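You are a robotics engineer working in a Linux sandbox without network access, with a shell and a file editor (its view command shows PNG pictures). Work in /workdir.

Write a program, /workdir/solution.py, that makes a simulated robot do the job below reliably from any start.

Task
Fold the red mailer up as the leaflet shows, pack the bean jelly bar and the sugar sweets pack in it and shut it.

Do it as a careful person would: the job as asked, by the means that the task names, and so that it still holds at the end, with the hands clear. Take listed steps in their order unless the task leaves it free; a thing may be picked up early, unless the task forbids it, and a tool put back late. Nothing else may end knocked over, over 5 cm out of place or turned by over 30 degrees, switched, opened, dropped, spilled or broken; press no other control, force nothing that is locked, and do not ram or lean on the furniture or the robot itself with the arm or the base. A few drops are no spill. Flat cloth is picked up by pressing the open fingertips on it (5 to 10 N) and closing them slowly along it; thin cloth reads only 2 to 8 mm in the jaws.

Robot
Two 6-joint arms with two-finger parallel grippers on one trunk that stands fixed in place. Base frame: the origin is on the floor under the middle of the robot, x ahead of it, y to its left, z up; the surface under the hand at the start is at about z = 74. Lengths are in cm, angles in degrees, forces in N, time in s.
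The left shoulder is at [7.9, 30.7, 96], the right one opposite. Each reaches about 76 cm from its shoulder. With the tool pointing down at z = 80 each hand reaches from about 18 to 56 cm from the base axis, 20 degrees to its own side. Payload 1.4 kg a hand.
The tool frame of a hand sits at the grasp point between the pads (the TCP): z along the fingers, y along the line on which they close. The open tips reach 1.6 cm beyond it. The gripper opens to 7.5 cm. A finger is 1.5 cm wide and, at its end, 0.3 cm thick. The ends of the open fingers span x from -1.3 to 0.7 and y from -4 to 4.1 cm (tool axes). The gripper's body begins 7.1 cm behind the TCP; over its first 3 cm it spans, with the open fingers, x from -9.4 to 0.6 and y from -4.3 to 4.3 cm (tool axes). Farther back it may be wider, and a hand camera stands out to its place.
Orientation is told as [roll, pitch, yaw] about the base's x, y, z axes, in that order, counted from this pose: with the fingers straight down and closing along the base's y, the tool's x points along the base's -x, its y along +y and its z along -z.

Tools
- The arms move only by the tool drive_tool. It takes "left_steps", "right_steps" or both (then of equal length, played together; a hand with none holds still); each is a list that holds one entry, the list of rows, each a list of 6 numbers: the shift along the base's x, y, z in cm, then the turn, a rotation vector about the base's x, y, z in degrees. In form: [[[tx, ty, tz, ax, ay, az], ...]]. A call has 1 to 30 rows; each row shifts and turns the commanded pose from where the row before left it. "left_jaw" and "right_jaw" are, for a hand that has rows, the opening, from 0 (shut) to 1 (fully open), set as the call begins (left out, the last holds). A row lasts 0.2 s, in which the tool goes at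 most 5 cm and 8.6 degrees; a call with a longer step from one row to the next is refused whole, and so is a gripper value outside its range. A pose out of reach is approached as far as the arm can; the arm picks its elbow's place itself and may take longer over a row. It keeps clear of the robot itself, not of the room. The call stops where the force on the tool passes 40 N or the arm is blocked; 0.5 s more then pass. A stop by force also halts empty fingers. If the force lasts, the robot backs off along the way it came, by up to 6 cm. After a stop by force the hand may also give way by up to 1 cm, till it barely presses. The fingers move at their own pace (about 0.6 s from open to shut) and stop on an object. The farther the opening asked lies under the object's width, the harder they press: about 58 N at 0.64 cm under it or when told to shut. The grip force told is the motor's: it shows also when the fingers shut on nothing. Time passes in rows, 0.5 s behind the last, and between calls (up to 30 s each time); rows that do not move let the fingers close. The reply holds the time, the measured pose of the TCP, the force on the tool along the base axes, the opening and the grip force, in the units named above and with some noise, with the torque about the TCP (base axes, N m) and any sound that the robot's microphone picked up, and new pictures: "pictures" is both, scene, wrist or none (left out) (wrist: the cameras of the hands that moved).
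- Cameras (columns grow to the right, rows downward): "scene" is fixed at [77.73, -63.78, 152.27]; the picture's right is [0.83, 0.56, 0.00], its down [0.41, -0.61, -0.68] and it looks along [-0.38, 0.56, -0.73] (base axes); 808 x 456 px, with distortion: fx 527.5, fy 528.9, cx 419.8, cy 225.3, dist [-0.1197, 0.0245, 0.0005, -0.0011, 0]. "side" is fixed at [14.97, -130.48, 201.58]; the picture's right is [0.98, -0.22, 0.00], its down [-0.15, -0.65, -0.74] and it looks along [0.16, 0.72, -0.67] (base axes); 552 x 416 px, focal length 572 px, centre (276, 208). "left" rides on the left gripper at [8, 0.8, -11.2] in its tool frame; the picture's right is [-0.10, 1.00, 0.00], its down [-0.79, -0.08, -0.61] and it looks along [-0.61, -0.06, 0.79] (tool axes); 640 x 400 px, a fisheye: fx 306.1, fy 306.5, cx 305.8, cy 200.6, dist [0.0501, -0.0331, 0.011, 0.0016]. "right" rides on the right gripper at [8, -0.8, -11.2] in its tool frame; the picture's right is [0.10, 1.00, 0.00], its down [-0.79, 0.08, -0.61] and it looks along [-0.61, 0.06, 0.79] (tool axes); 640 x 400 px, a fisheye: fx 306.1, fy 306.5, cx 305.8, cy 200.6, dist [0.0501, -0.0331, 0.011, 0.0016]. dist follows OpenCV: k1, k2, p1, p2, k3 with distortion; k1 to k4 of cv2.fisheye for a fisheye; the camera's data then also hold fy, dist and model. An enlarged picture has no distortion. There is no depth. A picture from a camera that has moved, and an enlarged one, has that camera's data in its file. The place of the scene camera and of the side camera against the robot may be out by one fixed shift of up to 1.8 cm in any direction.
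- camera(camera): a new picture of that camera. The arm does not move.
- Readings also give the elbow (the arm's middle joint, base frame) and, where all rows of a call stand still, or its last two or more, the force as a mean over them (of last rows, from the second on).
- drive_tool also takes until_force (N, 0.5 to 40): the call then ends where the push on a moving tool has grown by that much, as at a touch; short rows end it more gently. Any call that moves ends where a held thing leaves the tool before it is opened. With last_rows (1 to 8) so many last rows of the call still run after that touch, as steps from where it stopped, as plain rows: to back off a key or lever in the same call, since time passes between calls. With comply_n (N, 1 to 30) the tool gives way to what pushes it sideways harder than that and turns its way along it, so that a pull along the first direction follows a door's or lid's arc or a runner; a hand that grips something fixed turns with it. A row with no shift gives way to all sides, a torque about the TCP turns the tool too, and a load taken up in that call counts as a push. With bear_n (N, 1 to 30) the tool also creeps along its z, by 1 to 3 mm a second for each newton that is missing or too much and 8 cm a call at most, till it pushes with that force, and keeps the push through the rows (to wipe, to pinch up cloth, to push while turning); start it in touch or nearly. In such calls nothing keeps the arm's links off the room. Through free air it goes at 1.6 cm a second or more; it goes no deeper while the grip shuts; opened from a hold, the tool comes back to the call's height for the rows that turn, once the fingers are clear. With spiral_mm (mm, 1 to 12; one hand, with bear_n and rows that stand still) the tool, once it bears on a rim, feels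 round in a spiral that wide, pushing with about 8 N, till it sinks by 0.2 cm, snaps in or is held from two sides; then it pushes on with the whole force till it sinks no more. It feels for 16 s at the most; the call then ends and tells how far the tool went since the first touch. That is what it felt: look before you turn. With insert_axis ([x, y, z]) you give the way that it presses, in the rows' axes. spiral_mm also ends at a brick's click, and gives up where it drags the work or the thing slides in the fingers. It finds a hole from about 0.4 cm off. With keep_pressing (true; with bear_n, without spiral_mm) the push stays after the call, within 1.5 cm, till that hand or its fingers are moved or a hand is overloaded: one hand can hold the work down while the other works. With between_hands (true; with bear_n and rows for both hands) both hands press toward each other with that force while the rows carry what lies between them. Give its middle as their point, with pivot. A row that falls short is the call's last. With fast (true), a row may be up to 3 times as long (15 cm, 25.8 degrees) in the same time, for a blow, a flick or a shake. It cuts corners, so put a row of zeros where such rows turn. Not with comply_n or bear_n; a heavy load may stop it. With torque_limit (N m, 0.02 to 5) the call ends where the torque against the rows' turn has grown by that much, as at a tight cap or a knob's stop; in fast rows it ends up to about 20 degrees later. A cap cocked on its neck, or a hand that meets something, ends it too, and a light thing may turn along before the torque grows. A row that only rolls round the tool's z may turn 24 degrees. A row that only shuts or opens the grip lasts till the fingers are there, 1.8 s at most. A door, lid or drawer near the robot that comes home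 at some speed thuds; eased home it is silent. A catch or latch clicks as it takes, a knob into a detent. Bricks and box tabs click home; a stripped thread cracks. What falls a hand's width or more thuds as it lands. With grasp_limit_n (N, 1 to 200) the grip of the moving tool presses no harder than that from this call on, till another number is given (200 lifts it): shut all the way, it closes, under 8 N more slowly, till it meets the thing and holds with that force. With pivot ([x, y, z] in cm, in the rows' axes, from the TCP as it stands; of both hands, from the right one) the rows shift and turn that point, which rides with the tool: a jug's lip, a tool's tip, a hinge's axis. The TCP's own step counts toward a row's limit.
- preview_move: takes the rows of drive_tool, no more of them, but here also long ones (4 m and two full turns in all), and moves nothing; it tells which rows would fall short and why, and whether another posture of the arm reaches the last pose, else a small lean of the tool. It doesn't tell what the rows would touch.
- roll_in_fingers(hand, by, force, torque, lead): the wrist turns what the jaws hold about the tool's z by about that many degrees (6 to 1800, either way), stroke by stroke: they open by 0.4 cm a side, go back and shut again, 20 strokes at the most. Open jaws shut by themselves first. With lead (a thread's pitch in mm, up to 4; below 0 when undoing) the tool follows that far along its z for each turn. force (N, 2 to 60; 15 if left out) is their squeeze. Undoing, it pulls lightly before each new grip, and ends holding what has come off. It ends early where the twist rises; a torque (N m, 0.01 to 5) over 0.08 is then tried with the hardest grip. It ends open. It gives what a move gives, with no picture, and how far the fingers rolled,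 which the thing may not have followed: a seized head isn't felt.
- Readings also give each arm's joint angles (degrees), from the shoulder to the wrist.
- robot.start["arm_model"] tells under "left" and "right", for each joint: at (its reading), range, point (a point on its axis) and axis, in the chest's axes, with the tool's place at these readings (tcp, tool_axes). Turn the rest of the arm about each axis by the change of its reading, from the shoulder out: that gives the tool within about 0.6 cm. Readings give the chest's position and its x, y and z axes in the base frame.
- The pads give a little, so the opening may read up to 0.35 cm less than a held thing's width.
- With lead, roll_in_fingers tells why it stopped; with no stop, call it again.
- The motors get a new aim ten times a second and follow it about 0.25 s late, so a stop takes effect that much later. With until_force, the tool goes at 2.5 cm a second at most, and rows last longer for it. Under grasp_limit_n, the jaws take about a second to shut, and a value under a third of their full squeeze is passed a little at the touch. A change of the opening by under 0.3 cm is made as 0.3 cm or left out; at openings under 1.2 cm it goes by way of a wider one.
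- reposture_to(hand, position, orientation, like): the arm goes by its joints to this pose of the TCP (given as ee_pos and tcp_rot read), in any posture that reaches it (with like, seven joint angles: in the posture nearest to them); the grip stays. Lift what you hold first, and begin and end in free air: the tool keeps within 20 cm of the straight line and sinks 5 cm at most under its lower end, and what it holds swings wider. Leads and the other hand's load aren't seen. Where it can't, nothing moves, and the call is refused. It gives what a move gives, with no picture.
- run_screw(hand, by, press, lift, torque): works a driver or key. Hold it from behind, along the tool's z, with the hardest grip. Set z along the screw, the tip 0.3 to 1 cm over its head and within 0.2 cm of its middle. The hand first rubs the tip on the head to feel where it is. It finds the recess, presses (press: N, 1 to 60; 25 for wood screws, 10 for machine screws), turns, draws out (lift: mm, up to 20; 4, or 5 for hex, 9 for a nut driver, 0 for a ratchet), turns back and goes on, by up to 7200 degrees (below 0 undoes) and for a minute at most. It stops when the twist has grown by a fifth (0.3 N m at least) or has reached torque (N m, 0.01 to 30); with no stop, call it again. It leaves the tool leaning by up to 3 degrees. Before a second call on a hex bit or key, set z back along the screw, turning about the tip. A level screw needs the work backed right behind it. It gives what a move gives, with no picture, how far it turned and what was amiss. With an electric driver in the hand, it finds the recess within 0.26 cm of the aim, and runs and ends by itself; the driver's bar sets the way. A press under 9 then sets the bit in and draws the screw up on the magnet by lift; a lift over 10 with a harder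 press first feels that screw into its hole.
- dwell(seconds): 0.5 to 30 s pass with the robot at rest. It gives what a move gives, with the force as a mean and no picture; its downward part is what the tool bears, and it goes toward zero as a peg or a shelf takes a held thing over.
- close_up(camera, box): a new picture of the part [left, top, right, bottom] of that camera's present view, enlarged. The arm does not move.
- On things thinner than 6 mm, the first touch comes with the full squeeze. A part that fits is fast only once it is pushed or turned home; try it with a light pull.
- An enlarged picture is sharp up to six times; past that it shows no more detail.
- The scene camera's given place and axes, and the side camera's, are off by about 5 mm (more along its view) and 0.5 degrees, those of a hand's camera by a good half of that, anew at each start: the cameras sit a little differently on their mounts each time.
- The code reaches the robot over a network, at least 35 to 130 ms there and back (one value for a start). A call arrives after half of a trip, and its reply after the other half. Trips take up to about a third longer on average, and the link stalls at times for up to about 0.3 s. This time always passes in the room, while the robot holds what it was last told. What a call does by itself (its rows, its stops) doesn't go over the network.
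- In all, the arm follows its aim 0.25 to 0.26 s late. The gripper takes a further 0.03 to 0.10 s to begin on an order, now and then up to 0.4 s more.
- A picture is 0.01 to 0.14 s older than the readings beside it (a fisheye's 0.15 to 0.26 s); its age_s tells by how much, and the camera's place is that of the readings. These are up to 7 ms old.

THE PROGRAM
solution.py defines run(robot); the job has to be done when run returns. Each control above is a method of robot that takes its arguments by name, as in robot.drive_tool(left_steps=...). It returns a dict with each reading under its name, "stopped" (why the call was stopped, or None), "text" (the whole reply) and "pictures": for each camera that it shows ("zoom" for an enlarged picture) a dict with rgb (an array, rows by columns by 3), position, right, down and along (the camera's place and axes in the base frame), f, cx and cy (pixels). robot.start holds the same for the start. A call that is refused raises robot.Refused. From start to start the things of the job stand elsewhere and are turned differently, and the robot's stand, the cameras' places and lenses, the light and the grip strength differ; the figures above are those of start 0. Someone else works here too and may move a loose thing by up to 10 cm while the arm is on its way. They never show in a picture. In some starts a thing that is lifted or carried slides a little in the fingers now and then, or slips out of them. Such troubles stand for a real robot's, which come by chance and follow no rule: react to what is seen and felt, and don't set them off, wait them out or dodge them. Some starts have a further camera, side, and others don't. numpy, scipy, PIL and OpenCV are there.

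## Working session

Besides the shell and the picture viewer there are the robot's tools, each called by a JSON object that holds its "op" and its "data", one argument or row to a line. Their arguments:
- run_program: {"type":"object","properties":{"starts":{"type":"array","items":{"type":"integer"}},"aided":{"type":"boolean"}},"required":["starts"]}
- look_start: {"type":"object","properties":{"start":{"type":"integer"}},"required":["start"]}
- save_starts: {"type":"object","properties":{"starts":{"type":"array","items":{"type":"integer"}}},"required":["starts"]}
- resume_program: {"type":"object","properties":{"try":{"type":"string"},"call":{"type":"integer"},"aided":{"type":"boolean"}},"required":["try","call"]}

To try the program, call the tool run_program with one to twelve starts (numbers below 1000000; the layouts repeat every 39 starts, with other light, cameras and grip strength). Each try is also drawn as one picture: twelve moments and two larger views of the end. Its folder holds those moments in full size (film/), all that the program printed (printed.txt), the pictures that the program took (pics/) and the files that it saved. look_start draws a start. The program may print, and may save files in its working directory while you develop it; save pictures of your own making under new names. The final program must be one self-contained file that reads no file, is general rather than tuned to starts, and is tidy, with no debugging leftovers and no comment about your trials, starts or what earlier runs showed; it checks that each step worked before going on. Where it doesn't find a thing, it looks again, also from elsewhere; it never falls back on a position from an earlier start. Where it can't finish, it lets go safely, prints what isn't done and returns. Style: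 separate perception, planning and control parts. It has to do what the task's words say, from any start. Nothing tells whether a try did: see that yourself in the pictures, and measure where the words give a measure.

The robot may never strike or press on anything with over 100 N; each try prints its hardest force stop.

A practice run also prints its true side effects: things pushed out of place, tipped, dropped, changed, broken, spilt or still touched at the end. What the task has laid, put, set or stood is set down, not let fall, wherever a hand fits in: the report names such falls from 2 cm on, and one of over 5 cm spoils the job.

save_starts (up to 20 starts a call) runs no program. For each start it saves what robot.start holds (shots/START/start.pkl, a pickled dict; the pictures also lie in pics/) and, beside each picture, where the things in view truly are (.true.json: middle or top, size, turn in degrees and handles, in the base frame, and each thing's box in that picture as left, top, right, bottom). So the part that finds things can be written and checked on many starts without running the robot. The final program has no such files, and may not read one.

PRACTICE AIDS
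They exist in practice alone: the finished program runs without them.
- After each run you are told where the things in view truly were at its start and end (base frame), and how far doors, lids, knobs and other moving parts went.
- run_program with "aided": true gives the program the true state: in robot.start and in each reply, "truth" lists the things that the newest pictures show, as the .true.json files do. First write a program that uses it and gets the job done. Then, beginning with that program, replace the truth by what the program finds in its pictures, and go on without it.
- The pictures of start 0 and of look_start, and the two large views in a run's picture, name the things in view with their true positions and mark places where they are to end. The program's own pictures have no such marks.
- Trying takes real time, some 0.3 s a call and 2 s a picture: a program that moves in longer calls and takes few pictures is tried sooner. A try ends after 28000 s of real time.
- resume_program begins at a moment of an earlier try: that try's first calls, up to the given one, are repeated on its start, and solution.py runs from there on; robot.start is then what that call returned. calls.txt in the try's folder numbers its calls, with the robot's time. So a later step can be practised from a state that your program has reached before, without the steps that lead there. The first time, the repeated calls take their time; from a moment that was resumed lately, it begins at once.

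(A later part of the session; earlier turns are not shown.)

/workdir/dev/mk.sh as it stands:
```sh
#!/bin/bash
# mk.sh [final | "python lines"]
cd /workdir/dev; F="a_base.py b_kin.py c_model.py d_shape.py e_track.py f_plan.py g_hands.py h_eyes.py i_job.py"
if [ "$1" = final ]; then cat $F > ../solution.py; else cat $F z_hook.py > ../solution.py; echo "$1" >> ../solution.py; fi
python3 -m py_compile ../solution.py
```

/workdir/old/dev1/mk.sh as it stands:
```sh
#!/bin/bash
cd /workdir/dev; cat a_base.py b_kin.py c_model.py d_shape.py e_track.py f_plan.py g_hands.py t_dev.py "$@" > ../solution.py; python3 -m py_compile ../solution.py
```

{"op": "run_program", "data": {
  "starts": [1039,1040,1042,1043,1044,1045,1046,1047,1048,1049,1050,1051],
  "aided": false
}}

```text
start 1039: the program ran to its end; ended at 1363 s after 769 calls; force stops 0; side effects: none; picture: runs/094_start1039/film.png
truly, at the start (base frame, cm): red mailer middle [45.3, 24.8, 74.1], turned 154.0 degrees; bean jelly bar middle [47.8, 47.2, 74.9], turned -2.0 degrees; red mailer inside top [45.1, 24.4, 74.3], turned 154.0 degrees; sugar sweets pack middle [60.5, -8.0, 74.9], turned -169.0 degrees; red mailer right inner wall middle [26.5, 33.9, 74.1], turned to -0.0 degrees (shut 90.0, open 0.0); red mailer right wall top middle [29.6, 32.4, 74.1], turned to -0.0 degrees (shut 90.0, open 0.0); red mailer right outer wall middle [32.7, 30.9, 74.1], turned to -0.0 degrees (shut 90.0, open 0.0); red mailer right front ear middle [37.4, 39.4, 74.1], turned to -0.0 degrees (shut 90.0, open 0.0); red mailer right back ear middle [28.9, 22.0, 74.1], turned to 0.0 degrees (shut 90.0, open 0.0); red mailer front wall middle [49.6, 33.6, 74.1], turned to 0.0 degrees (shut 90.0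, open 0.0); red mailer back wall middle [41.0, 15.9, 74.1], turned to -0.0 degrees (shut 90.0, open 0.0); red mailer right lid wing middle [25.9, 12.4, 74.1], turned to 0.0 degrees (shut 90.0, open 0.0); red mailer lid middle [36.8, 7.3, 74.1], turned to -0.0 degrees (shut 90.0, open 0.0); red mailer tuck flap middle [32.7, -1.1, 74.1], turned to -0.0 degrees (shut 90.0, open 0.0); red mailer left front ear middle [61.6, 27.6, 74.1], turned to -0.0 degrees (shut 90.0, open 0.0); red mailer left outer wall middle [57.9, 18.6, 74.1], turned to 0.0 degrees (shut 90.0, open 0.0)
truly, at the end (base frame, cm): red mailer middle [40.6, -0.9, 74.1], turned -58.0 degrees; bean jelly bar middle [43.9, 1.3, 75.2], turned -59.0 degrees; red mailer inside top [41.0, -0.7, 74.3], turned -58.0 degrees; sugar sweets pack middle [38.3, -1.5, 75.2], turned -61.0 degrees; red mailer left wall top middle [35.0, 8.0, 80.5], turned to 81.3 degrees (shut 90.0, open 0.0); red mailer right front ear middle [43.0, -11.8, 77.2], turned to 89.6 degrees (shut 90.0, open 0.0); red mailer left back ear middle [38.1, 10.0, 77.2], turned to 89.6 degrees (shut 90.0, open 0.0); red mailer right wall top middle [46.2, -9.8, 80.5], turned to 81.9 degrees (shut 90.0, open 0.0); red mailer left outer wall middle [34.9, 8.3, 77.3], turned to 89.6 degrees (shut 90.0, open 0.0); red mailer left lid wing middle [35.4, 7.3, 78.1], turned to 89.3 degrees (shut 90.0, open 0.0); red mailer left inner wall middle [35.2, 7.7, 77.5], turned to 98.0 degrees (shut 90.0, open 0.0); red mailer right lid wing middle [45.7, -9.2, 78.1], turned to 89.0 degrees (shut 90.0, open 0.0); red mailer right outer wall middle [46.4, -10.1, 77.3], turned to 89.6 degrees (shut 90.0, open 0.0); red mailer left front ear middle [31.9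, 6.1, 77.2], turned to 89.6 degrees (shut 90.0, open 0.0); red mailer right inner wall middle [46.0, -9.5, 77.4], turned to 97.4 degrees (shut 90.0, open 0.0); red mailer front wall middle [34.9, -4.4, 77.3], turned to 88.9 degrees (shut 90.0, open 0.0)
truly, parts that move: red mailer right inner wall turns from 90 (shut) to 0 (open) degrees: -0 at the start, -0 to 110.2 on the way, 97.4 at the end; red mailer right wall top turns from 90 (shut) to 0 (open) degrees: -0 at the start, -0 to 98.6 on the way, 81.9 at the end; red mailer right outer wall turns from 90 (shut) to 0 (open) degrees: -0 at the start, -0.4 to 90.4 on the way, 89.6 at the end; red mailer right front ear turns from 90 (shut) to 0 (open) degrees: -0 at the start, -23.5 to 149.1 on the way, 89.6 at the end; red mailer right back ear turns from 90 (shut) to 0 (open) degrees: 0 at the start, 0 to 143.6 on the way, 89.6 at the end; red mailer front wall turns from 90 (shut) to 0 (open) degrees: 0 at the start, 0 to 146.3 on the way, 88.9 at the end; red mailer back wall turns from 90 (shut) to 0 (open) degrees: -0 at the start, -0 to 129.9 on the way, 90.4 at the end; red mailer right lid wing turns from 90 (shut) to 0 (open) degrees: 0 at the start, 0 to 166.4 on the way, 89 at the end
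The mailer is folded, packed and shut.

start 1040: the program ran to its end; ended at 1347 s after 762 calls; force stops 0; side effects: none; picture: runs/094_start1040/film.png
truly, at the start (base frame, cm): red mailer middle [47.1, 0.8, 74.1], turned 81.0 degrees; bean jelly bar middle [67.7, 27.8, 74.9], turned 81.0 degrees; red mailer inside top [46.7, 0.8, 74.3], turned 81.0 degrees; sugar sweets pack middle [60.8, -32.5, 74.9], turned -103.0 degrees; red mailer left inner wall middle [43.9, -19.9, 74.1], turned to 0.0 degrees (shut 90.0, open 0.0); red mailer right inner wall middle [50.2, 21.4, 74.1], turned to 0.0 degrees (shut 90.0, open 0.0); red mailer right lid wing middle [29.5, 15.6, 74.1], turned to 0.0 degrees (shut 90.0, open 0.0); red mailer right back ear middle [39.5, 15.5, 74.1], turned to 0.0 degrees (shut 90.0, open 0.0); red mailer right wall top middle [49.7, 18.0, 74.1], turned to 0.0 degrees (shut 90.0, open 0.0); red mailer left wall top middle [44.4, -16.5, 74.1], turned to 0.0 degrees (shut 90.0, open 0.0)
truly, at the end (base frame, cm): red mailer middle [39.9, -3.0, 74.1], turned -56.0 degrees; bean jelly bar middle [43.3, -1.3, 75.2], turned -57.0 degrees; red mailer inside top [40.2, -2.7, 74.3], turned -56.0 degrees; sugar sweets pack middle [37.1, -3.4, 75.2], turned -61.0 degrees; red mailer right front ear middle [42.6, -13.8, 77.2], turned to 89.6 degrees (shut 90.0, open 0.0); red mailer right wall top middle [45.7, -11.7, 80.5], turned to 88.6 degrees (shut 90.0, open 0.0); red mailer left wall top middle [34.0, 5.8, 80.5], turned to 87.6 degrees (shut 90.0, open 0.0); red mailer left back ear middle [37.0, 7.8, 77.1], turned to 89.6 degrees (shut 90.0, open 0.0); red mailer right lid wing middle [45.2, -11.0, 77.9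], turned to 91.5 degrees (shut 90.0, open 0.0); red mailer right outer wall middle [45.9, -12.0, 77.3], turned to 89.6 degrees (shut 90.0, open 0.0); red mailer right inner wall middle [45.5, -11.4, 77.4], turned to 90.8 degrees (shut 90.0, open 0.0); red mailer front wall middle [34.3, -6.7, 77.3], turned to 89.3 degrees (shut 90.0, open 0.0); red mailer tuck flap middle [34.6, -6.5, 77.2], turned to 88.6 degrees (shut 90.0, open 0.0); red mailer left outer wall middle [33.8, 6.1, 77.3], turned to 89.6 degrees (shut 90.0, open 0.0); red mailer left inner wall middle [34.2, 5.5, 77.4], turned to 91.7 degrees (shut 90.0, open 0.0); red mailer left lid wing middle [34.5, 5.1, 77.9], turned to 90.0 degrees (shut 90.0, open 0.0)
truly, parts that move: red mailer left inner wall turns from 90 (shut) to 0 (open) degrees: 0 at the start, 0 to 109.1 on the way, 91.7 at the end; red mailer right inner wall turns from 90 (shut) to 0 (open) degrees: 0 at the start, -2.1 to 109 on the way, 90.8 at the end; red mailer right lid wing turns from 90 (shut) to 0 (open) degrees: 0 at the start, -1.4 to 170.6 on the way, 91.5 at the end; red mailer right back ear turns from 90 (shut) to 0 (open) degrees: 0 at the start, 0 to 143.6 on the way, 89.6 at the end; red mailer right wall top turns from 90 (shut) to 0 (open) degrees: 0 at the start, 0 to 99.8 on the way, 88.6 at the end; red mailer left wall top turns from 90 (shut) to 0 (open) degrees: 0 at the start, 0 to 98.3 on the way, 87.6 at the end; red mailer right outer wall turns from 90 (shut) to 0 (open) degrees: 0 at the start, 0 to 92.2 on the way, 89.6 at the end; red mailer lid turns from 90 (shut) to 0 (open) degrees: -0 at the start, -0.9 to 91 on the way, 91 at the end
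The mailer is folded, packed and shut.

start 1042: the program ran to its end; ended at 1298 s after 730 calls; force stops 0; side effects: none; picture: runs/094_start1042/film.png
truly, at the start (base frame, cm): red mailer middle [34.8, 5.5, 74.1], turned -134.0 degrees; bean jelly bar middle [45.0, 32.3, 74.9], turned 157.0 degrees; red mailer inside top [35.1, 5.2, 74.3], turned -134.0 degrees; sugar sweets pack middle [54.5, -30.6, 74.9], turned 11.0 degrees; red mailer left front ear middle [37.2, 21.9, 74.1], turned to -0.0 degrees (shut 90.0, open 0.0); red mailer right lid wing middle [40.6, -16.8, 74.1], turned to 0.0 degrees (shut 90.0, open 0.0); red mailer right back ear middle [32.4, -10.9, 74.1], turned to 0.0 degrees (shut 90.0, open 0.0); red mailer left inner wall middle [49.3, 20.5, 74.1], turned to 0.0 degrees (shut 90.0, open 0.0); red mailer right inner wall middle [20.3, -9.6, 74.1], turned to 0.0 degrees (shut 90.0, open 0.0); red mailer left wall top middle [47.0, 18.1, 74.1], turned to 0.0 degrees (shut 90.0, open 0.0)
truly, at the end (base frame, cm): red mailer middle [39.9, -2.1, 74.1], turned -56.0 degrees; bean jelly bar middle [43.3, -0.2, 75.2], turned 122.0 degrees; red mailer inside top [40.3, -1.8, 74.3], turned -56.0 degrees; sugar sweets pack middle [37.7, -2.8, 75.2], turned 119.0 degrees; red mailer left wall top middle [34.1, 6.7, 80.5], turned to 87.5 degrees (shut 90.0, open 0.0); red mailer right wall top middle [45.8, -10.8, 80.5], turned to 81.5 degrees (shut 90.0, open 0.0); red mailer left back ear middle [37.1, 8.7, 77.1], turned to 89.6 degrees (shut 90.0, open 0.0); red mailer left outer wall middle [33.9, 7.0, 77.3], turned to 89.6 degrees (shut 90.0, open 0.0); red mailer left inner wall middle [34.3, 6.4, 77.4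], turned to 91.9 degrees (shut 90.0, open 0.0); red mailer left lid wing middle [34.5, 6.0, 77.9], turned to 89.1 degrees (shut 90.0, open 0.0); red mailer right lid wing middle [45.3, -10.2, 77.9], turned to 89.1 degrees (shut 90.0, open 0.0); red mailer right outer wall middle [46.0, -11.1, 77.3], turned to 89.6 degrees (shut 90.0, open 0.0); red mailer right inner wall middle [45.6, -10.5, 77.4], turned to 97.8 degrees (shut 90.0, open 0.0); red mailer front wall middle [34.4, -5.8, 77.3], turned to 89.2 degrees (shut 90.0, open 0.0); red mailer tuck flap middle [34.6, -5.6, 77.2], turned to 88.6 degrees (shut 90.0, open 0.0); red mailer left front ear middle [31.0, 4.6, 77.2], turned to 89.6 degrees (shut 90.0, open 0.0)
truly, parts that move: red mailer left front ear turns from 90 (shut) to 0 (open) degrees: -0 at the start, -26.2 to 149.2 on the way, 89.6 at the end; red mailer right lid wing turns from 90 (shut) to 0 (open) degrees: 0 at the start, -1.6 to 167.1 on the way, 89.1 at the end; red mailer right back ear turns from 90 (shut) to 0 (open) degrees: 0 at the start, 0 to 140.1 on the way, 89.6 at the end; red mailer left inner wall turns from 90 (shut) to 0 (open) degrees: 0 at the start, 0 to 108.6 on the way, 91.9 at the end; red mailer right inner wall turns from 90 (shut) to 0 (open) degrees: 0 at the start, 0 to 108.9 on the way, 97.8 at the end; red mailer left wall top turns from 90 (shut) to 0 (open) degrees: 0 at the start, 0 to 99.7 on the way, 87.5 at the end; red mailer front wall turns from 90 (shut) to 0 (open) degrees: 0 at the start, 0 to 147.1 on the way, 89.2 at the end; red mailer left outer wall turns from 90 (shut) to 0 (open) degrees: 0 at the start, 0 to 90.4 on the way, 89.6 at the end
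The mailer is folded, packed and shut.

start 1043: the program ran to its end; ended at 1250 s after 699 calls; force stops 0; side effects: none; picture: runs/094_start1043/film.png
truly, at the start (base frame, cm): red mailer middle [42.7, -20.1, 74.1], turned -63.0 degrees; bean jelly bar middle [52.8, 19.8, 74.9], turned -139.0 degrees; red mailer inside top [43.1, -20.0, 74.3], turned -63.0 degrees; sugar sweets pack middle [58.0, -49.6, 74.9], turned 125.0 degrees; red mailer right front ear middle [40.2, -36.5, 74.1], turned to -0.0 degrees (shut 90.0, open 0.0); red mailer front wall middle [34.0, -24.6, 74.1], turned to 0.0 degrees (shut 90.0, open 0.0)
truly, at the end (base frame, cm): red mailer middle [39.5, -1.7, 74.1], turned -58.0 degrees; red mailer inside top [39.8, -1.5, 74.3], turned -58.0 degrees; sugar sweets pack middle [37.2, -2.4, 75.2], turned -62.0 degrees; red mailer left wall top middle [33.9, 7.3, 80.5], turned to 85.2 degrees (shut 90.0, open 0.0); red mailer right front ear middle [41.8, -12.6, 77.2], turned to 89.6 degrees (shut 90.0, open 0.0); red mailer right wall top middle [45.0, -10.6, 80.4], turned to 91.5 degrees (shut 90.0, open 0.0); red mailer left back ear middle [37.0, 9.2, 77.1], turned to 89.6 degrees (shut 90.0, open 0.0); red mailer left outer wall middle [33.7, 7.6, 77.3], turned to 89.6 degrees (shut 90.0, open 0.0); red mailer left inner wall middle [34.1, 6.9, 77.4], turned to 94.1 degrees (shut 90.0, open 0.0); red mailer left lid wing middle [34.3, 6.6, 77.9], turned to 89.1 degrees (shut 90.0, open 0.0); red mailer right outer wall middle [45.2, -10.9, 77.3], turned to 89.6 degrees (shut 90.0, open 0.0); red mailer right inner wall middle [44.8, -10.3, 77.3], turned to 87.8 degrees (shut 90.0, open 0.0); red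 mailer left front ear middle [30.8, 5.3, 77.2], turned to 89.6 degrees (shut 90.0, open 0.0); red mailer front wall middle [33.8, -5.2, 77.3], turned to 89.2 degrees (shut 90.0, open 0.0); red mailer tuck flap middle [34.0, -5.0, 77.2], turned to 88.7 degrees (shut 90.0, open 0.0); red mailer right back ear middle [48.0, -8.7, 77.1], turned to 89.6 degrees (shut 90.0, open 0.0)
truly, parts that move: red mailer right front ear turns from 90 (shut) to 0 (open) degrees: -0 at the start, -26.2 to 153.5 on the way, 89.6 at the end; red mailer front wall turns from 90 (shut) to 0 (open) degrees: 0 at the start, 0 to 147.1 on the way, 89.2 at the end; red mailer left inner wall turns from 90 (shut) to 0 (open) degrees: 0 at the start, -1.2 to 108.2 on the way, 94.1 at the end; red mailer left wall top turns from 90 (shut) to 0 (open) degrees: 0 at the start, -0.5 to 98.8 on the way, 85.2 at the end; red mailer right outer wall turns from 90 (shut) to 0 (open) degrees: 0 at the start, 0 to 92.6 on the way, 89.6 at the end; red mailer left front ear turns from 90 (shut) to 0 (open) degrees: -0 at the start, -26.2 to 147.3 on the way, 89.6 at the end; red mailer right wall top turns from 90 (shut) to 0 (open) degrees: 0 at the start, 0 to 98.6 on the way, 91.5 at the end; red mailer right inner wall turns from 90 (shut) to 0 (open) degrees: 0 at the start, 0 to 110.9 on the way, 87.8 at the end
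The mailer is folded, packed and shut.

start 1044: the program ran to its end; ended at 639 s after 321 calls; force stops 0; side effects: none; picture: runs/094_start1044/film.png
truly, at the start (base frame, cm): red mailer middle [43.3, 0.3, 74.1], turned -130.0 degrees; bean jelly bar middle [55.4, 35.9, 74.9], turned -27.0 degrees; red mailer inside top [43.6, 0.0, 74.3], turned -130.0 degrees; sugar sweets pack middle [49.8, -35.0, 74.9], turned 91.0 degrees; red mailer right wall top middle [32.0, -13.0, 74.1], turned to 0.0 degrees (shut 90.0, open 0.0); red mailer right outer wall middle [34.2, -10.3, 74.1], turned to 0.0 degrees (shut 90.0, open 0.0); red mailer right inner wall middle [29.7, -15.6, 74.1], turned to 0.0 degrees (shut 90.0, open 0.0); red mailer right front ear middle [27.2, -3.7, 74.1], turned to -0.0 degrees (shut 90.0, open 0.0); red mailer right back ear middle [41.9, -16.2, 74.1], turned to 0.0 degrees (shut 90.0, open 0.0); red mailer front wall middle [35.9, 6.6, 74.1], turned to 0.0 degrees (shut 90.0, open 0.0); red mailer back wall middle [50.8, -6.1, 74.1], turned to -0.0 degrees (shut 90.0, open 0.0); red mailer left front ear middle [44.7, 16.8, 74.1], turned to -0.0 degrees (shut 90.0, open 0.0); red mailer right lid wing middle [50.4, -21.6, 74.1], turned to 0.0 degrees (shut 90.0, open 0.0); red mailer lid middle [58.1, -12.3, 74.1], turned to 0.0 degrees (shut 90.0, open 0.0); red mailer left outer wall middle [52.4, 10.9, 74.1], turned to 0.0 degrees (shut 90.0, open 0.0); red mailer left wall top middle [54.7, 13.6, 74.1], turned to 0.0 degrees (shut 90.0, open 0.0)
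truly, at the end (base frame, cm): red mailer middle [38.5, -0.1, 74.1], turned -89.0 degrees; bean jelly bar middle [55.4, 35.9, 74.9], turned -27.0 degrees; red mailer inside top [38.9, -0.1, 74.3], turned -89.0 degrees; sugar sweets pack middle [43.4, -38.6, 74.9], turned 179.0 degrees; red mailer left inner wall middle [38.3, 20.9, 74.2], turned to 0.1 degrees (shut 90.0, open 0.0); red mailer right inner wall middle [38.7, -21.0, 74.2], turned to -0.0 degrees (shut 90.0, open 0.0); red mailer right front ear middle [30.7, -13.5, 77.0], turned to -13.1 degrees (shut 90.0, open 0.0); red mailer right wall top middle [38.6, -17.5, 74.2], turned to 0.2 degrees (shut 90.0, open 0.0); red mailer left wall top middle [38.3, 17.4, 74.2], turned to 0.8 degrees (shut 90.0, open 0.0); red mailer left front ear middle [34.1, 10.5, 77.7], turned to 88.1 degrees (shut 90.0, open 0.0); red mailer right outer wall middle [38.6, -14.1, 74.2], turned to 0.3 degrees (shut 90.0, open 0.0); red mailer left outer wall middle [38.3, 13.9, 74.1], turned to -0.0 degrees (shut 90.0, open 0.0); red mailer left lid wing middle [50.8, 12.1, 85.8], turned to 1.4 degrees (shut 90.0, open 0.0); red mailer right lid wing middle [51.1, -12.0, 85.7], turned to 0.0 degrees (shut 90.0, open 0.0); red mailer left back ear middle [43.7, 10.8, 78.2], turned to 84.3 degrees (shut 90.0, open 0.0); red mailer right back ear middle [46.6, -13.5, 76.9], turned to 0.0 degrees (shut 90.0, open 0.0)
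truly, parts that move: red mailer right wall top turns from 90 (shut) to 0 (open) degrees: 0 at the start, 0 to 0.2 on the way, 0.2 at the end; red mailer right outer wall turns from 90 (shut) to 0 (open) degrees: 0 at the start, -0.1 to 1.2 on the way, 0.3 at the end; red mailer right inner wall turns from 90 (shut) to 0 (open) degrees: 0 at the start, 0 to 0 on the way, -0 at the end; red mailer right front ear turns from 90 (shut) to 0 (open) degrees: -0 at the start, -27.5 to -0 on the way, -13.1 at the end; red mailer right back ear turns from 90 (shut) to 0 (open) degrees: 0 at the start, 0 to 0.1 on the way, 0 at the end; red mailer front wall turns from 90 (shut) to 0 (open) degrees: 0 at the start, -0.1 to 147.6 on the way, 78.8 at the end; red mailer back wall turns from 90 (shut) to 0 (open) degrees: -0 at the start, -0 to 131.8 on the way, 63.7 at the end; red mailer left front ear turns from 90 (shut) to 0 (open) degrees: -0 at the start, -27.5 to 147.5 on the way, 88.1 at the end
Stopped (fold the left back ear in). Not done: fold the ears in, fold the side walls, pack the sweets, bend the wings and the tuck flap, shut the lid.

start 1045: the program ran to its end; ended at 1255 s after 700 calls; force stops 0; side effects: none; picture: runs/094_start1045/film.png
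truly, at the start (base frame, cm): red mailer middle [37.5, -8.8, 74.1], turned 25.0 degrees; bean jelly bar middle [36.5, 35.8, 74.9], turned -13.0 degrees; red mailer inside top [37.3, -8.5, 74.3], turned 25.0 degrees; sugar sweets pack middle [56.0, -36.3, 74.9], turned -120.0 degrees; red mailer tuck flap middle [25.2, 17.1, 74.1], turned to -0.0 degrees (shut 90.0, open 0.0); red mailer right lid wing middle [40.0, 14.0, 74.1], turned to 0.0 degrees (shut 90.0, open 0.0); red mailer left front ear middle [29.4, -23.3, 74.1], turned to -0.0 degrees (shut 90.0, open 0.0); red mailer lid middle [29.2, 8.7, 74.1], turned to -0.0 degrees (shut 90.0, open 0.0)
truly, at the end (base frame, cm): red mailer middle [40.9, -1.3, 74.1], turned -56.0 degrees; bean jelly bar middle [44.3, 0.9, 75.2], turned -57.0 degrees; red mailer inside top [41.2, -1.0, 74.3], turned -56.0 degrees; sugar sweets pack middle [38.8, -2.4, 75.2], turned -59.0 degrees; red mailer left wall top middle [35.0, 7.5, 80.5], turned to 80.5 degrees (shut 90.0, open 0.0); red mailer left back ear middle [38.0, 9.5, 77.1], turned to 89.6 degrees (shut 90.0, open 0.0); red mailer right front ear middle [43.7, -12.0, 77.2], turned to 89.6 degrees (shut 90.0, open 0.0); red mailer left outer wall middle [34.8, 7.7, 77.3], turned to 89.6 degrees (shut 90.0, open 0.0); red mailer left inner wall middle [35.2, 7.1, 77.5], turned to 98.7 degrees (shut 90.0, open 0.0); red mailer left lid wing middle [35.4, 6.8, 77.9], turned to 89.1 degrees (shut 90.0, open 0.0); red mailer right wall top middle [46.8, -10.0, 80.4], turned to 91.8 degrees (shut 90.0, open 0.0); red mailer left front ear middle [31.9, 5.4, 77.2], turned to 89.6 degrees (shut 90.0, open 0.0); red mailer front wall middle [35.4, -5.0, 77.3], turned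 to 89.2 degrees (shut 90.0, open 0.0); red mailer right lid wing middle [46.3, -9.3, 77.9], turned to 90.6 degrees (shut 90.0, open 0.0); red mailer right outer wall middle [47.0, -10.2, 77.3], turned to 89.6 degrees (shut 90.0, open 0.0); red mailer tuck flap middle [35.6, -4.8, 77.2], turned to 88.8 degrees (shut 90.0, open 0.0)
truly, parts that move: red mailer tuck flap turns from 90 (shut) to 0 (open) degrees: -0 at the start, -5.1 to 110.7 on the way, 88.8 at the end; red mailer right lid wing turns from 90 (shut) to 0 (open) degrees: 0 at the start, 0 to 170.2 on the way, 90.6 at the end; red mailer left front ear turns from 90 (shut) to 0 (open) degrees: -0 at the start, -27.8 to 147.9 on the way, 89.6 at the end; red mailer lid turns from 90 (shut) to 0 (open) degrees: -0 at the start, -2.2 to 90.8 on the way, 90.8 at the end; red mailer right back ear turns from 90 (shut) to 0 (open) degrees: 0 at the start, 0 to 143 on the way, 89.6 at the end; red mailer left lid wing turns from 90 (shut) to 0 (open) degrees: 0 at the start, 0 to 164.1 on the way, 89.1 at the end; red mailer back wall turns from 90 (shut) to 0 (open) degrees: -0 at the start, -0 to 131.3 on the way, 91.2 at the end; red mailer left back ear turns from 90 (shut) to 0 (open) degrees: 0 at the start, 0 to 141.8 on the way, 89.6 at the end
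The mailer is folded, packed and shut.

start 1046: the program ran to its end; ended at 1393 s after 787 calls; force stops 0; side effects: none; picture: runs/094_start1046/film.png
truly, at the start (base frame, cm): red mailer middle [32.1, 7.5, 74.1], turned -52.0 degrees; bean jelly bar middle [57.0, 38.1, 74.9], turned -135.0 degrees; red mailer inside top [32.4, 7.8, 74.3], turned -52.0 degrees; sugar sweets pack middle [45.2, -32.9, 74.9], turned 138.0 degrees; red mailer left lid wing middle [40.1, 29.1, 74.1], turned to 0.0 degrees (shut 90.0, open 0.0); red mailer left inner wall middle [19.2, 24.0, 74.1], turned to 0.0 degrees (shut 90.0, open 0.0); red mailer left back ear middle [31.4, 24.1, 74.1], turned to 0.0 degrees (shut 90.0, open 0.0); red mailer left wall top middle [21.3, 21.3, 74.1], turned to 0.0 degrees (shut 90.0, open 0.0); red mailer left outer wall middle [23.5, 18.6, 74.1], turned to 0.0 degrees (shut 90.0, open 0.0); red mailer right front ear middle [32.7, -9.1, 74.1], turned to -0.0 degrees (shut 90.0, open 0.0); red mailer lid middle [47.4, 19.5, 74.1], turned to 0.0 degrees (shut 90.0, open 0.0); red mailer right inner wall middle [44.9, -9.0, 74.1], turned to 0.0 degrees (shut 90.0, open 0.0); red mailer left front ear middle [16.1, 12.2, 74.1], turned to -0.0 degrees (shut 90.0, open 0.0)
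truly, at the end (base frame, cm): red mailer middle [41.4, -2.2, 74.1], turned -55.0 degrees; bean jelly bar middle [44.6, -0.1, 75.2], turned 124.0 degrees; sugar sweets pack middle [38.8, -3.1, 75.2], turned -58.0 degrees; red mailer right front ear middle [44.4, -12.9, 77.2], turned to 89.6 degrees (shut 90.0, open 0.0); red mailer left wall top middle [35.3, 6.4, 80.5], turned to 85.2 degrees (shut 90.0, open 0.0); red mailer right wall top middle [47.4, -10.8, 80.5], turned to 87.1 degrees (shut 90.0, open 0.0); red mailer left back ear middle [38.2, 8.4, 77.1], turned to 89.6 degrees (shut 90.0, open 0.0); red mailer left outer wall middle [35.1, 6.6, 77.3], turned to 89.6 degrees (shut 90.0, open 0.0); red mailer front wall middle [35.9, -6.1, 77.3], turned to 89.2 degrees (shut 90.0, open 0.0); red mailer right lid wing middle [46.9, -10.1, 77.9], turned to 92.0 degrees (shut 90.0, open 0.0); red mailer right outer wall middle [47.6, -11.1, 77.3], turned to 89.6 degrees (shut 90.0, open 0.0); red mailer left inner wall middle [35.5, 6.1, 77.4], turned to 94.1 degrees (shut 90.0, open 0.0); red mailer tuck flap middle [36.2, -5.9, 77.2], turned to 88.7 degrees (shut 90.0, open 0.0); red mailer right inner wall middle [47.2, -10.5, 77.4], turned to 92.3 degrees (shut 90.0, open 0.0); red mailer left lid wing middle [35.7, 5.7, 77.9], turned to 89.7 degrees (shut 90.0, open 0.0); red mailer left front ear middle [32.3, 4.2, 77.2], turned to 89.6 degrees (shut 90.0, open 0.0)
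truly, parts that move: red mailer left lid wing turns from 90 (shut) to 0 (open) degrees: 0 at the start, -1.2 to 171.3 on the way, 89.7 at the end; red mailer left inner wall turns from 90 (shut) to 0 (open) degrees: 0 at the start, 0 to 111.1 on the way, 94.1 at the end; red mailer left back ear turns from 90 (shut) to 0 (open) degrees: 0 at the start, 0 to 142.1 on the way, 89.6 at the end; red mailer left wall top turns from 90 (shut) to 0 (open) degrees: 0 at the start, 0 to 98.5 on the way, 85.2 at the end; red mailer left outer wall turns from 90 (shut) to 0 (open) degrees: 0 at the start, 0 to 90.4 on the way, 89.6 at the end; red mailer right front ear turns from 90 (shut) to 0 (open) degrees: -0 at the start, -23.2 to 149.4 on the way, 89.6 at the end; red mailer lid turns from 90 (shut) to 0 (open) degrees: 0 at the start, -1.2 to 90.9 on the way, 90.9 at the end; red mailer right inner wall turns from 90 (shut) to 0 (open) degrees: 0 at the start, -1.4 to 109.7 on the way, 92.3 at the end
The mailer is folded, packed and shut.

start 1047: the program ran to its end; ended at 1468 s after 826 calls; force stops 0; side effects: none; picture: runs/094_start1047/film.png
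truly, at the start (base frame, cm): red mailer middle [45.0, -7.4, 74.1], turned 68.0 degrees; bean jelly bar middle [30.4, 30.4, 74.9], turned -1.0 degrees; red mailer inside top [44.6, -7.2, 74.3], turned 68.0 degrees; sugar sweets pack middle [47.9, -36.5, 74.9], turned 96.0 degrees; red mailer right lid wing middle [31.4, 11.2, 74.1], turned to 0.0 degrees (shut 90.0, open 0.0); red mailer lid middle [27.0, 0.0, 74.1], turned to 0.0 degrees (shut 90.0, open 0.0); red mailer tuck flap middle [18.4, 3.5, 74.1], turned to -0.0 degrees (shut 90.0, open 0.0); red mailer right back ear middle [41.1, 8.8, 74.1], turned to 0.0 degrees (shut 90.0, open 0.0); red mailer back wall middle [35.9, -3.7, 74.1], turned to -0.0 degrees (shut 90.0, open 0.0); red mailer left lid wing middle [22.3, -11.1, 74.1], turned to 0.0 degrees (shut 90.0, open 0.0); red mailer left inner wall middle [37.1, -26.7, 74.1], turned to 0.0 degrees (shut 90.0, open 0.0); red mailer right outer wall middle [50.2, 5.6, 74.1], turned to 0.0 degrees (shut 90.0, open 0.0); red mailer left back ear middle [30.9, -16.2, 74.1], turned to 0.0 degrees (shut 90.0, open 0.0); red mailer right wall top middle [51.6, 8.8, 74.1], turned to 0.0 degrees (shut 90.0, open 0.0); red mailer right inner wall middle [52.9, 12.0, 74.1], turned to 0.0 degrees (shut 90.0, open 0.0); red mailer left wall top middle [38.4, -23.5, 74.1], turned to 0.0 degrees (shut 90.0, open 0.0)
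truly, at the end (base frame, cm): red mailer middle [41.3, -1.9, 74.1], turned -56.0 degrees; bean jelly bar middle [44.6, 0.2, 75.2], turned -57.0 degrees; red mailer inside top [41.6, -1.7, 74.3], turned -56.0 degrees; sugar sweets pack middle [38.9, -2.7, 75.2], turned -59.0 degrees; red mailer left wall top middle [35.4, 6.8, 80.5], turned to 85.7 degrees (shut 90.0, open 0.0); red mailer right front ear middle [44.1, -12.7, 77.2], turned to 89.6 degrees (shut 90.0, open 0.0); red mailer left back ear middle [38.4, 8.8, 77.1], turned to 89.6 degrees (shut 90.0, open 0.0); red mailer right wall top middle [47.1, -10.7, 80.5], turned to 88.3 degrees (shut 90.0, open 0.0); red mailer left outer wall middle [35.2, 7.1, 77.3], turned to 89.6 degrees (shut 90.0, open 0.0); red mailer left inner wall middle [35.6, 6.5, 77.4], turned to 93.6 degrees (shut 90.0, open 0.0); red mailer left lid wing middle [35.8, 6.1, 77.9], turned to 89.1 degrees (shut 90.0, open 0.0); red mailer front wall middle [35.7, -5.7, 77.3], turned to 89.2 degrees (shut 90.0, open 0.0); red mailer right lid wing middle [46.7, -10.0, 77.9], turned to 89.1 degrees (shut 90.0, open 0.0); red mailer right outer wall middle [47.3, -10.9, 77.3], turned to 89.6 degrees (shut 90.0, open 0.0); red mailer tuck flap middle [36.0, -5.5, 77.2], turned to 88.5 degrees (shut 90.0, open 0.0); red mailer right inner wall middle [46.9, -10.3, 77.4], turned to 91.0 degrees (shut 90.0, open 0.0)
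truly, parts that move: red mailer right lid wing turns from 90 (shut) to 0 (open) degrees: 0 at the start, 0 to 158.4 on the way, 89.1 at the end; red mailer lid turns from 90 (shut) to 0 (open) degrees: 0 at the start, -2.9 to 91.1 on the way, 91.1 at the end; red mailer tuck flap turns from 90 (shut) to 0 (open) degrees: -0 at the start, -5.4 to 110.5 on the way, 88.5 at the end; red mailer right back ear turns from 90 (shut) to 0 (open) degrees: 0 at the start, 0 to 141.8 on the way, 89.6 at the end; red mailer back wall turns from 90 (shut) to 0 (open) degrees: -0 at the start, -0 to 132 on the way, 91 at the end; red mailer left lid wing turns from 90 (shut) to 0 (open) degrees: 0 at the start, -1.5 to 165.6 on the way, 89.1 at the end; red mailer left inner wall turns from 90 (shut) to 0 (open) degrees: 0 at the start, 0 to 109.8 on the way, 93.6 at the end; red mailer right outer wall turns from 90 (shut) to 0 (open) degrees: 0 at the start, 0 to 91.9 on the way, 89.6 at the end
The mailer is folded, packed and shut.

start 1048: the program ran to its end; ended at 117 s after 74 calls; force stops 0; side effects: none; picture: runs/094_start1048/film.png
truly, at the start (base frame, cm): red mailer middle [41.9, 0.7, 74.1], turned -82.0 degrees; bean jelly bar middle [71.5, 28.5, 74.9], turned -64.0 degrees; red mailer inside top [42.3, 0.7, 74.3], turned -82.0 degrees; sugar sweets pack middle [62.5, -21.6, 74.9], turned -139.0 degrees; red mailer left inner wall middle [39.1, 21.4, 74.1], turned to 0.0 degrees (shut 90.0, open 0.0); red mailer right inner wall middle [44.7, -20.1, 74.1], turned to 0.0 degrees (shut 90.0, open 0.0); red mailer left wall top middle [39.5, 18.0, 74.1], turned to 0.0 degrees (shut 90.0, open 0.0); red mailer left front ear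 middle [30.5, 12.7, 74.1], turned to -0.0 degrees (shut 90.0, open 0.0); red mailer right wall top middle [44.2, -16.7, 74.1], turned to 0.0 degrees (shut 90.0, open 0.0); red mailer left outer wall middle [40.0, 14.6, 74.1], turned to 0.0 degrees (shut 90.0, open 0.0); red mailer right front ear middle [34.1, -14.0, 74.1], turned to -0.0 degrees (shut 90.0, open 0.0); red mailer right outer wall middle [43.7, -13.2, 74.1], turned to 0.0 degrees (shut 90.0, open 0.0)
truly, at the end (base frame, cm): red mailer middle [41.9, 0.7, 74.1], turned -82.0 degrees; bean jelly bar middle [71.5, 28.5, 74.9], turned -64.0 degrees; red mailer inside top [42.3, 0.7, 74.3], turned -82.0 degrees; sugar sweets pack middle [62.5, -21.6, 74.9], turned -139.0 degrees; red mailer left inner wall middle [39.1, 21.4, 74.1], turned to 0.0 degrees (shut 90.0, open 0.0); red mailer left wall top middle [39.5, 18.0, 74.1], turned to 0.0 degrees (shut 90.0, open 0.0); red mailer right front ear middle [34.1, -14.0, 74.1], turned to -0.0 degrees (shut 90.0, open 0.0); red mailer right inner wall middle [44.7, -20.1, 74.1], turned to 0.0 degrees (shut 90.0, open 0.0); red mailer left front ear middle [30.5, 12.7, 74.1], turned to -0.0 degrees (shut 90.0, open 0.0); red mailer left outer wall middle [40.0, 14.6, 74.1], turned to 0.0 degrees (shut 90.0, open 0.0); red mailer right wall top middle [44.2, -16.7, 74.1], turned to 0.0 degrees (shut 90.0, open 0.0); red mailer right outer wall middle [43.7, -13.2, 74.1], turned to 0.0 degrees (shut 90.0, open 0.0); red mailer left back ear middle [49.7, 15.3, 74.1], turned to 0.0 degrees (shut 90.0, open 0.0); red mailer right back ear middle [53.3, -11.4, 74.1], turned to 0.0 degrees (shut 90.0, open 0.0); red mailer front wall middle [32.2, -0.6, 74.1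], turned to 0.0 degrees (shut 90.0, open 0.0); red mailer left lid wing middle [59.7, 15.3, 74.1], turned to 0.0 degrees (shut 90.0, open 0.0)
truly, parts that move: red mailer left inner wall turns from 90 (shut) to 0 (open) degrees: 0 at the start, 0 to 0 on the way, 0 at the end; red mailer right inner wall turns from 90 (shut) to 0 (open) degrees: 0 at the start, 0 to 0 on the way, 0 at the end; red mailer left wall top turns from 90 (shut) to 0 (open) degrees: 0 at the start, 0 to 0 on the way, 0 at the end; red mailer left front ear turns from 90 (shut) to 0 (open) degrees: -0 at the start, -0 to -0 on the way, -0 at the end; red mailer right wall top turns from 90 (shut) to 0 (open) degrees: 0 at the start, 0 to 0 on the way, 0 at the end; red mailer left outer wall turns from 90 (shut) to 0 (open) degrees: 0 at the start, 0 to 0 on the way, 0 at the end; red mailer right front ear turns from 90 (shut) to 0 (open) degrees: -0 at the start, -0 to -0 on the way, -0 at the end; red mailer right outer wall turns from 90 (shut) to 0 (open) degrees: 0 at the start, 0 to 0 on the way, 0 at the end
Stopped (set the bean jelly bar aside). Not done: make room for it, fold the front and back walls up, fold the ears in, fold the side walls, pack the sweets, bend the wings and the tuck flap, shut the lid.

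start 1049: the program ran to its end; ended at 1311 s after 714 calls; force stops 0; side effects: none; picture: runs/094_start1049/film.png
truly, at the start (base frame, cm): red mailer middle [35.9, -2.1, 74.1], turned -111.0 degrees; bean jelly bar middle [44.2, 27.8, 74.9], turned 115.0 degrees; red mailer inside top [36.2, -2.3, 74.3], turned -111.0 degrees; sugar sweets pack middle [55.1, -36.5, 74.9], turned -159.0 degrees; red mailer left front ear middle [31.6, 13.9, 74.1], turned to -0.0 degrees (shut 90.0, open 0.0); red mailer front wall middle [26.7, 1.3, 74.1], turned to 0.0 degrees (shut 90.0, open 0.0); red mailer left outer wall middle [40.8, 11.0, 74.1], turned to 0.0 degrees (shut 90.0, open 0.0); red mailer left wall top middle [42.0, 14.2, 74.1], turned to 0.0 degrees (shut 90.0, open 0.0); red mailer left inner wall middle [43.2, 17.4, 74.1], turned to 0.0 degrees (shut 90.0, open 0.0); red mailer left back ear middle [49.7, 7.1, 74.1], turned to 0.0 degrees (shut 90.0, open 0.0); red mailer back wall middle [45.0, -5.6, 74.1], turned to -0.0 degrees (shut 90.0, open 0.0); red mailer right front ear middle [22.1, -11.3, 74.1], turned to -0.0 degrees (shut 90.0, open 0.0); red mailer right outer wall middle [30.9, -15.2, 74.1], turned to 0.0 degrees (shut 90.0, open 0.0); red mailer left lid wing middle [58.5, 2.2, 74.1], turned to 0.0 degrees (shut 90.0, open 0.0); red mailer right wall top middle [29.7, -18.5, 74.1], turned to 0.0 degrees (shut 90.0, open 0.0); red mailer right back ear middle [40.2, -18.2, 74.1], turned to 0.0 degrees (shut 90.0, open 0.0)
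truly, at the end (base frame, cm): red mailer middle [39.9, -1.8, 74.1], turned -57.0 degrees; bean jelly bar middle [43.2, 0.2, 75.2], turned 122.0 degrees; sugar sweets pack middle [37.5, -2.7, 75.2], turned -59.0 degrees; red mailer right front ear middle [42.5, -12.7, 77.2], turned to 89.6 degrees (shut 90.0, open 0.0); red mailer left wall top middle [34.1, 7.0, 80.5], turned to 83.1 degrees (shut 90.0, open 0.0); red mailer right wall top middle [45.6, -10.6, 80.5], turned to 88.4 degrees (shut 90.0, open 0.0); red mailer left back ear middle [37.1, 8.9, 77.1], turned to 89.6 degrees (shut 90.0, open 0.0); red mailer left outer wall middle [33.9, 7.2, 77.3], turned to 89.6 degrees (shut 90.0, open 0.0); red mailer left inner wall middle [34.3, 6.6, 77.4], turned to 96.2 degrees (shut 90.0, open 0.0); red mailer left lid wing middle [34.5, 6.3, 77.9], turned to 89.1 degrees (shut 90.0, open 0.0); red mailer right lid wing middle [45.2, -10.0, 77.9], turned to 89.1 degrees (shut 90.0, open 0.0); red mailer right outer wall middle [45.8, -10.9, 77.3], turned to 89.6 degrees (shut 90.0, open 0.0); red mailer right inner wall middle [45.4, -10.3, 77.4], turned to 91.0 degrees (shut 90.0, open 0.0); red mailer front wall middle [34.3, -5.5, 77.3], turned to 89.3 degrees (shut 90.0, open 0.0); red mailer tuck flap middle [34.5, -5.3, 77.2], turned to 88.5 degrees (shut 90.0, open 0.0); red mailer left front ear middle [31.0, 4.9, 77.2], turned to 89.6 degrees (shut 90.0, open 0.0)
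truly, parts that move: red mailer left front ear turns from 90 (shut) to 0 (open) degrees: -0 at the start, -26 to 150 on the way, 89.6 at the end; red mailer front wall turns from 90 (shut) to 0 (open) degrees: 0 at the start, 0 to 147.1 on the way, 89.3 at the end; red mailer left outer wall turns from 90 (shut) to 0 (open) degrees: 0 at the start, -0.1 to 90.4 on the way, 89.6 at the end; red mailer left wall top turns from 90 (shut) to 0 (open) degrees: 0 at the start, 0 to 98.9 on the way, 83.1 at the end; red mailer left inner wall turns from 90 (shut) to 0 (open) degrees: 0 at the start, 0 to 110.1 on the way, 96.2 at the end; red mailer left back ear turns from 90 (shut) to 0 (open) degrees: 0 at the start, 0 to 140 on the way, 89.6 at the end; red mailer back wall turns from 90 (shut) to 0 (open) degrees: -0 at the start, -0 to 129.9 on the way, 90.9 at the end; red mailer right front ear turns from 90 (shut) to 0 (open) degrees: -0 at the start, -26 to 154.1 on the way, 89.6 at the end
The mailer is folded, packed and shut.

start 1050: the program ran to its end; ended at 1304 s after 710 calls; force stops 0; side effects: none; picture: runs/094_start1050/film.png
truly, at the start (base frame, cm): red mailer middle [33.4, -7.5, 74.1], turned -119.0 degrees; bean jelly bar middle [40.5, 31.7, 74.9], turned -68.0 degrees; red mailer inside top [33.8, -7.7, 74.3], turned -119.0 degrees; sugar sweets pack middle [54.6, -39.3, 74.9], turned -71.0 degrees; red mailer left front ear middle [31.4, 9.0, 74.1], turned to -0.0 degrees (shut 90.0, open 0.0); red mailer right back ear middle [35.4, -24.0, 74.1], turned to 0.0 degrees (shut 90.0, open 0.0); red mailer left outer wall middle [40.2, 4.8, 74.1], turned to 0.0 degrees (shut 90.0, open 0.0); red mailer back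 wall middle [42.0, -12.2, 74.1], turned to -0.0 degrees (shut 90.0, open 0.0); red mailer left wall top middle [41.8, 7.8, 74.1], turned to 0.0 degrees (shut 90.0, open 0.0); red mailer right outer wall middle [26.7, -19.8, 74.1], turned to 0.0 degrees (shut 90.0, open 0.0); red mailer right lid wing middle [44.8, -27.5, 74.1], turned to 0.0 degrees (shut 90.0, open 0.0); red mailer left inner wall middle [43.5, 10.8, 74.1], turned to 0.0 degrees (shut 90.0, open 0.0); red mailer right wall top middle [25.0, -22.8, 74.1], turned to 0.0 degrees (shut 90.0, open 0.0); red mailer front wall middle [24.8, -2.8, 74.1], turned to 0.0 degrees (shut 90.0, open 0.0); red mailer lid middle [50.5, -16.9, 74.1], turned to -0.0 degrees (shut 90.0, open 0.0); red mailer right inner wall middle [23.3, -25.8, 74.1], turned to 0.0 degrees (shut 90.0, open 0.0)
truly, at the end (base frame, cm): red mailer middle [39.4, -2.1, 74.1], turned -58.0 degrees; bean jelly bar middle [42.6, 0.4, 75.2], turned -59.0 degrees; red mailer inside top [39.7, -1.9, 74.3], turned -58.0 degrees; sugar sweets pack middle [37.0, -2.7, 75.2], turned 119.0 degrees; red mailer right front ear middle [41.8, -13.0, 77.2], turned to 89.6 degrees (shut 90.0, open 0.0); red mailer right wall top middle [44.9, -11.0, 80.4], turned to 92.4 degrees (shut 90.0, open 0.0); red mailer left wall top middle [33.8, 6.8, 80.4], turned to 90.7 degrees (shut 90.0, open 0.0); red mailer left back ear middle [36.9, 8.8, 77.1], turned to 89.6 degrees (shut 90.0, open 0.0); red mailer left outer wall middle [33.6, 7.1, 77.3], turned to 89.6 degrees (shut 90.0, open 0.0); red mailer right outer wall middle [45.1, -11.3, 77.3], turned to 89.6 degrees (shut 90.0, open 0.0); red mailer right lid wing middle [44.5, -10.3, 77.9], turned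 to 89.1 degrees (shut 90.0, open 0.0); red mailer right inner wall middle [44.7, -10.7, 77.3], turned to 87.0 degrees (shut 90.0, open 0.0); red mailer left lid wing middle [34.2, 6.2, 77.9], turned to 89.1 degrees (shut 90.0, open 0.0); red mailer left inner wall middle [34.0, 6.5, 77.3], turned to 88.6 degrees (shut 90.0, open 0.0); red mailer front wall middle [33.7, -5.6, 77.3], turned to 89.3 degrees (shut 90.0, open 0.0); red mailer tuck flap middle [34.0, -5.5, 77.2], turned to 88.2 degrees (shut 90.0, open 0.0)
truly, parts that move: red mailer left front ear turns from 90 (shut) to 0 (open) degrees: -0 at the start, -27.8 to 147.4 on the way, 89.6 at the end; red mailer right back ear turns from 90 (shut) to 0 (open) degrees: 0 at the start, 0 to 144.6 on the way, 89.6 at the end; red mailer left outer wall turns from 90 (shut) to 0 (open) degrees: 0 at the start, 0 to 90.4 on the way, 89.6 at the end; red mailer back wall turns from 90 (shut) to 0 (open) degrees: -0 at the start, -0 to 130.2 on the way, 90.7 at the end; red mailer left wall top turns from 90 (shut) to 0 (open) degrees: 0 at the start, -0.2 to 98.4 on the way, 90.7 at the end; red mailer right outer wall turns from 90 (shut) to 0 (open) degrees: 0 at the start, 0 to 92.6 on the way, 89.6 at the end; red mailer right lid wing turns from 90 (shut) to 0 (open) degrees: 0 at the start, 0 to 169.2 on the way, 89.1 at the end; red mailer left inner wall turns from 90 (shut) to 0 (open) degrees: 0 at the start, 0 to 109.9 on the way, 88.6 at the end
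The mailer is folded, packed and shut.

start 1051: the program ran to its end; ended at 1270 s after 692 calls; force stops 0; side effects: none; picture: runs/094_start1051/film.png
truly, at the start (base frame, cm): red mailer middle [40.0, -15.2, 74.1], turned -58.0 degrees; bean jelly bar middle [50.8, 22.9, 74.9], turned 21.0 degrees; red mailer inside top [40.4, -14.9, 74.3], turned -58.0 degrees; sugar sweets pack middle [53.7, -53.4, 74.9], turned -4.0 degrees; red mailer right front ear middle [38.9, -31.7, 74.1], turned to -0.0 degrees (shut 90.0, open 0.0); red mailer left inner wall middle [29.0, 2.6, 74.1], turned to 0.0 degrees (shut 90.0, open 0.0); red mailer front wall middle [31.7, -20.3, 74.1], turned to 0.0 degrees (shut 90.0, open 0.0); red mailer left lid wing middle [50.3, 5.4, 74.1], turned to 0.0 degrees (shut 90.0, open 0.0); red mailer left back ear middle [41.1, 1.4, 74.1], turned to 0.0 degrees (shut 90.0, open 0.0); red mailer left wall top middle [30.8, -0.3, 74.1], turned to 0.0 degrees (shut 90.0, open 0.0)
truly, at the end (base frame, cm): red mailer middle [39.7, -2.1, 74.1], turned -56.0 degrees; red mailer inside top [40.0, -1.9, 74.3], turned -56.0 degrees; sugar sweets pack middle [37.3, -3.3, 75.2], turned 120.0 degrees; red mailer right front ear middle [42.4, -12.9, 77.2], turned to 89.6 degrees (shut 90.0, open 0.0); red mailer left wall top middle [33.8, 6.6, 80.5], turned to 87.1 degrees (shut 90.0, open 0.0); red mailer right wall top middle [45.5, -10.8, 80.5], turned to 85.8 degrees (shut 90.0, open 0.0); red mailer left back ear middle [36.8, 8.6, 77.1], turned to 89.6 degrees (shut 90.0, open 0.0); red mailer left outer wall middle [33.6, 6.9, 77.3], turned to 89.6 degrees (shut 90.0, open 0.0); red mailer left inner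 wall middle [34.0, 6.3, 77.4], turned to 92.2 degrees (shut 90.0, open 0.0); red mailer left lid wing middle [34.2, 6.0, 77.9], turned to 89.1 degrees (shut 90.0, open 0.0); red mailer right lid wing middle [45.0, -10.2, 77.9], turned to 89.1 degrees (shut 90.0, open 0.0); red mailer right outer wall middle [45.7, -11.1, 77.3], turned to 89.6 degrees (shut 90.0, open 0.0); red mailer front wall middle [34.1, -5.8, 77.3], turned to 89.2 degrees (shut 90.0, open 0.0); red mailer right inner wall middle [45.3, -10.5, 77.4], turned to 93.5 degrees (shut 90.0, open 0.0); red mailer tuck flap middle [34.3, -5.7, 77.2], turned to 88.6 degrees (shut 90.0, open 0.0); red mailer left front ear middle [30.7, 4.6, 77.2], turned to 89.6 degrees (shut 90.0, open 0.0)
truly, parts that move: red mailer right front ear turns from 90 (shut) to 0 (open) degrees: -0 at the start, -26 to 153.3 on the way, 89.6 at the end; red mailer left inner wall turns from 90 (shut) to 0 (open) degrees: 0 at the start, 0 to 108.4 on the way, 92.2 at the end; red mailer front wall turns from 90 (shut) to 0 (open) degrees: 0 at the start, 0 to 147.1 on the way, 89.2 at the end; red mailer left lid wing turns from 90 (shut) to 0 (open) degrees: 0 at the start, 0 to 159.1 on the way, 89.1 at the end; red mailer left back ear turns from 90 (shut) to 0 (open) degrees: 0 at the start, 0 to 140.5 on the way, 89.6 at the end; red mailer left wall top turns from 90 (shut) to 0 (open) degrees: 0 at the start, -0.1 to 98.7 on the way, 87.1 at the end; red mailer left outer wall turns from 90 (shut) to 0 (open) degrees: 0 at the start, -0.1 to 90.4 on the way, 89.6 at the end; red mailer right outer wall turns from 90 (shut) to 0 (open) degrees: 0 at the start, 0 to 91.4 on the way, 89.6 at the end
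The mailer is folded, packed and shut.
```

```bash
cd /workdir; cat runs/094_start1048/calls.txt | awk '{printf "%s:%s ",$1,substr($4,1,3)}'; echo; ls runs/094_start1048/pics | grep png | sort -n | tr '\n' ' '; echo;  ls runs/094_start1044/pics | grep png | sort -n | tail -40 | tr '\n' ' '; dev/mk.sh "OPT['override']=False; OPT['until']='lock the right side'"
```

```text
1:cam 2:cam 3:cam 4:cam 5:dri 6:dri 7:dri 8:cam 9:dri 10:cam 11:dri 12:cam 13:dri 14:cam 15:dri 16:cam 17:dri 18:cam 19:dri 20:dri 21:cam 22:dri 23:cam 24:dri 25:cam 26:dri 27:cam 28:dri 29:cam 30:dri 31:cam 32:dri 33:cam 34:cam 35:dri 36:cam 37:cam 38:cam 39:dri 40:dri 41:dri 42:dri 43:dri 44:cam 45:dri 46:dri 47:cam 48:dri 49:dri 50:dri 51:dri 52:dri 53:dri 54:cam 55:dri 56:dri 57:cam 58:dri 59:dri 60:dri 61:dri 62:dri 63:dri 64:cam 65:dri 66:cam 67:cam 68:cam 69:dri 70:dri 71:dri 72:dri 73:dri 74:cam 
000_left.png 000_right.png 000_scene.png 000_side.png 001_scene.png 002_side.png 003_left.png 004_right.png 009_left.png 012_left.png 014_left.png 017_left.png 019_left.png 022_left.png 025_right.png 028_right.png 030_right.png 033_right.png 035_right.png 038_right.png 040_scene.png 041_scene.png 044_left.png 045_scene.png 046_side.png 053_left.png 057_left.png 065_left.png 069_left.png 077_left.png 080_left.png 081_scene.png 082_side.png 089_left.png 
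237_zoom.png 238_right.png 245_zoom.png 246_zoom.png 247_left.png 266_zoom.png 267_zoom.png 268_left.png 270_zoom.png 271_zoom.png 272_left.png 278_zoom.png 279_zoom.png 280_left.png 282_zoom.png 283_zoom.png 284_left.png 302_zoom.png 303_zoom.png 304_left.png 307_zoom.png 308_zoom.png 309_left.png 310_scene.png 311_side.png 312_left.png 313_right.png 322_zoom.png 323_zoom.png 324_left.png 325_right.png 327_zoom.png 328_zoom.png 329_right.png 336_zoom.png 337_zoom.png 338_left.png 354_zoom.png 355_zoom.png 356_left.png 
```

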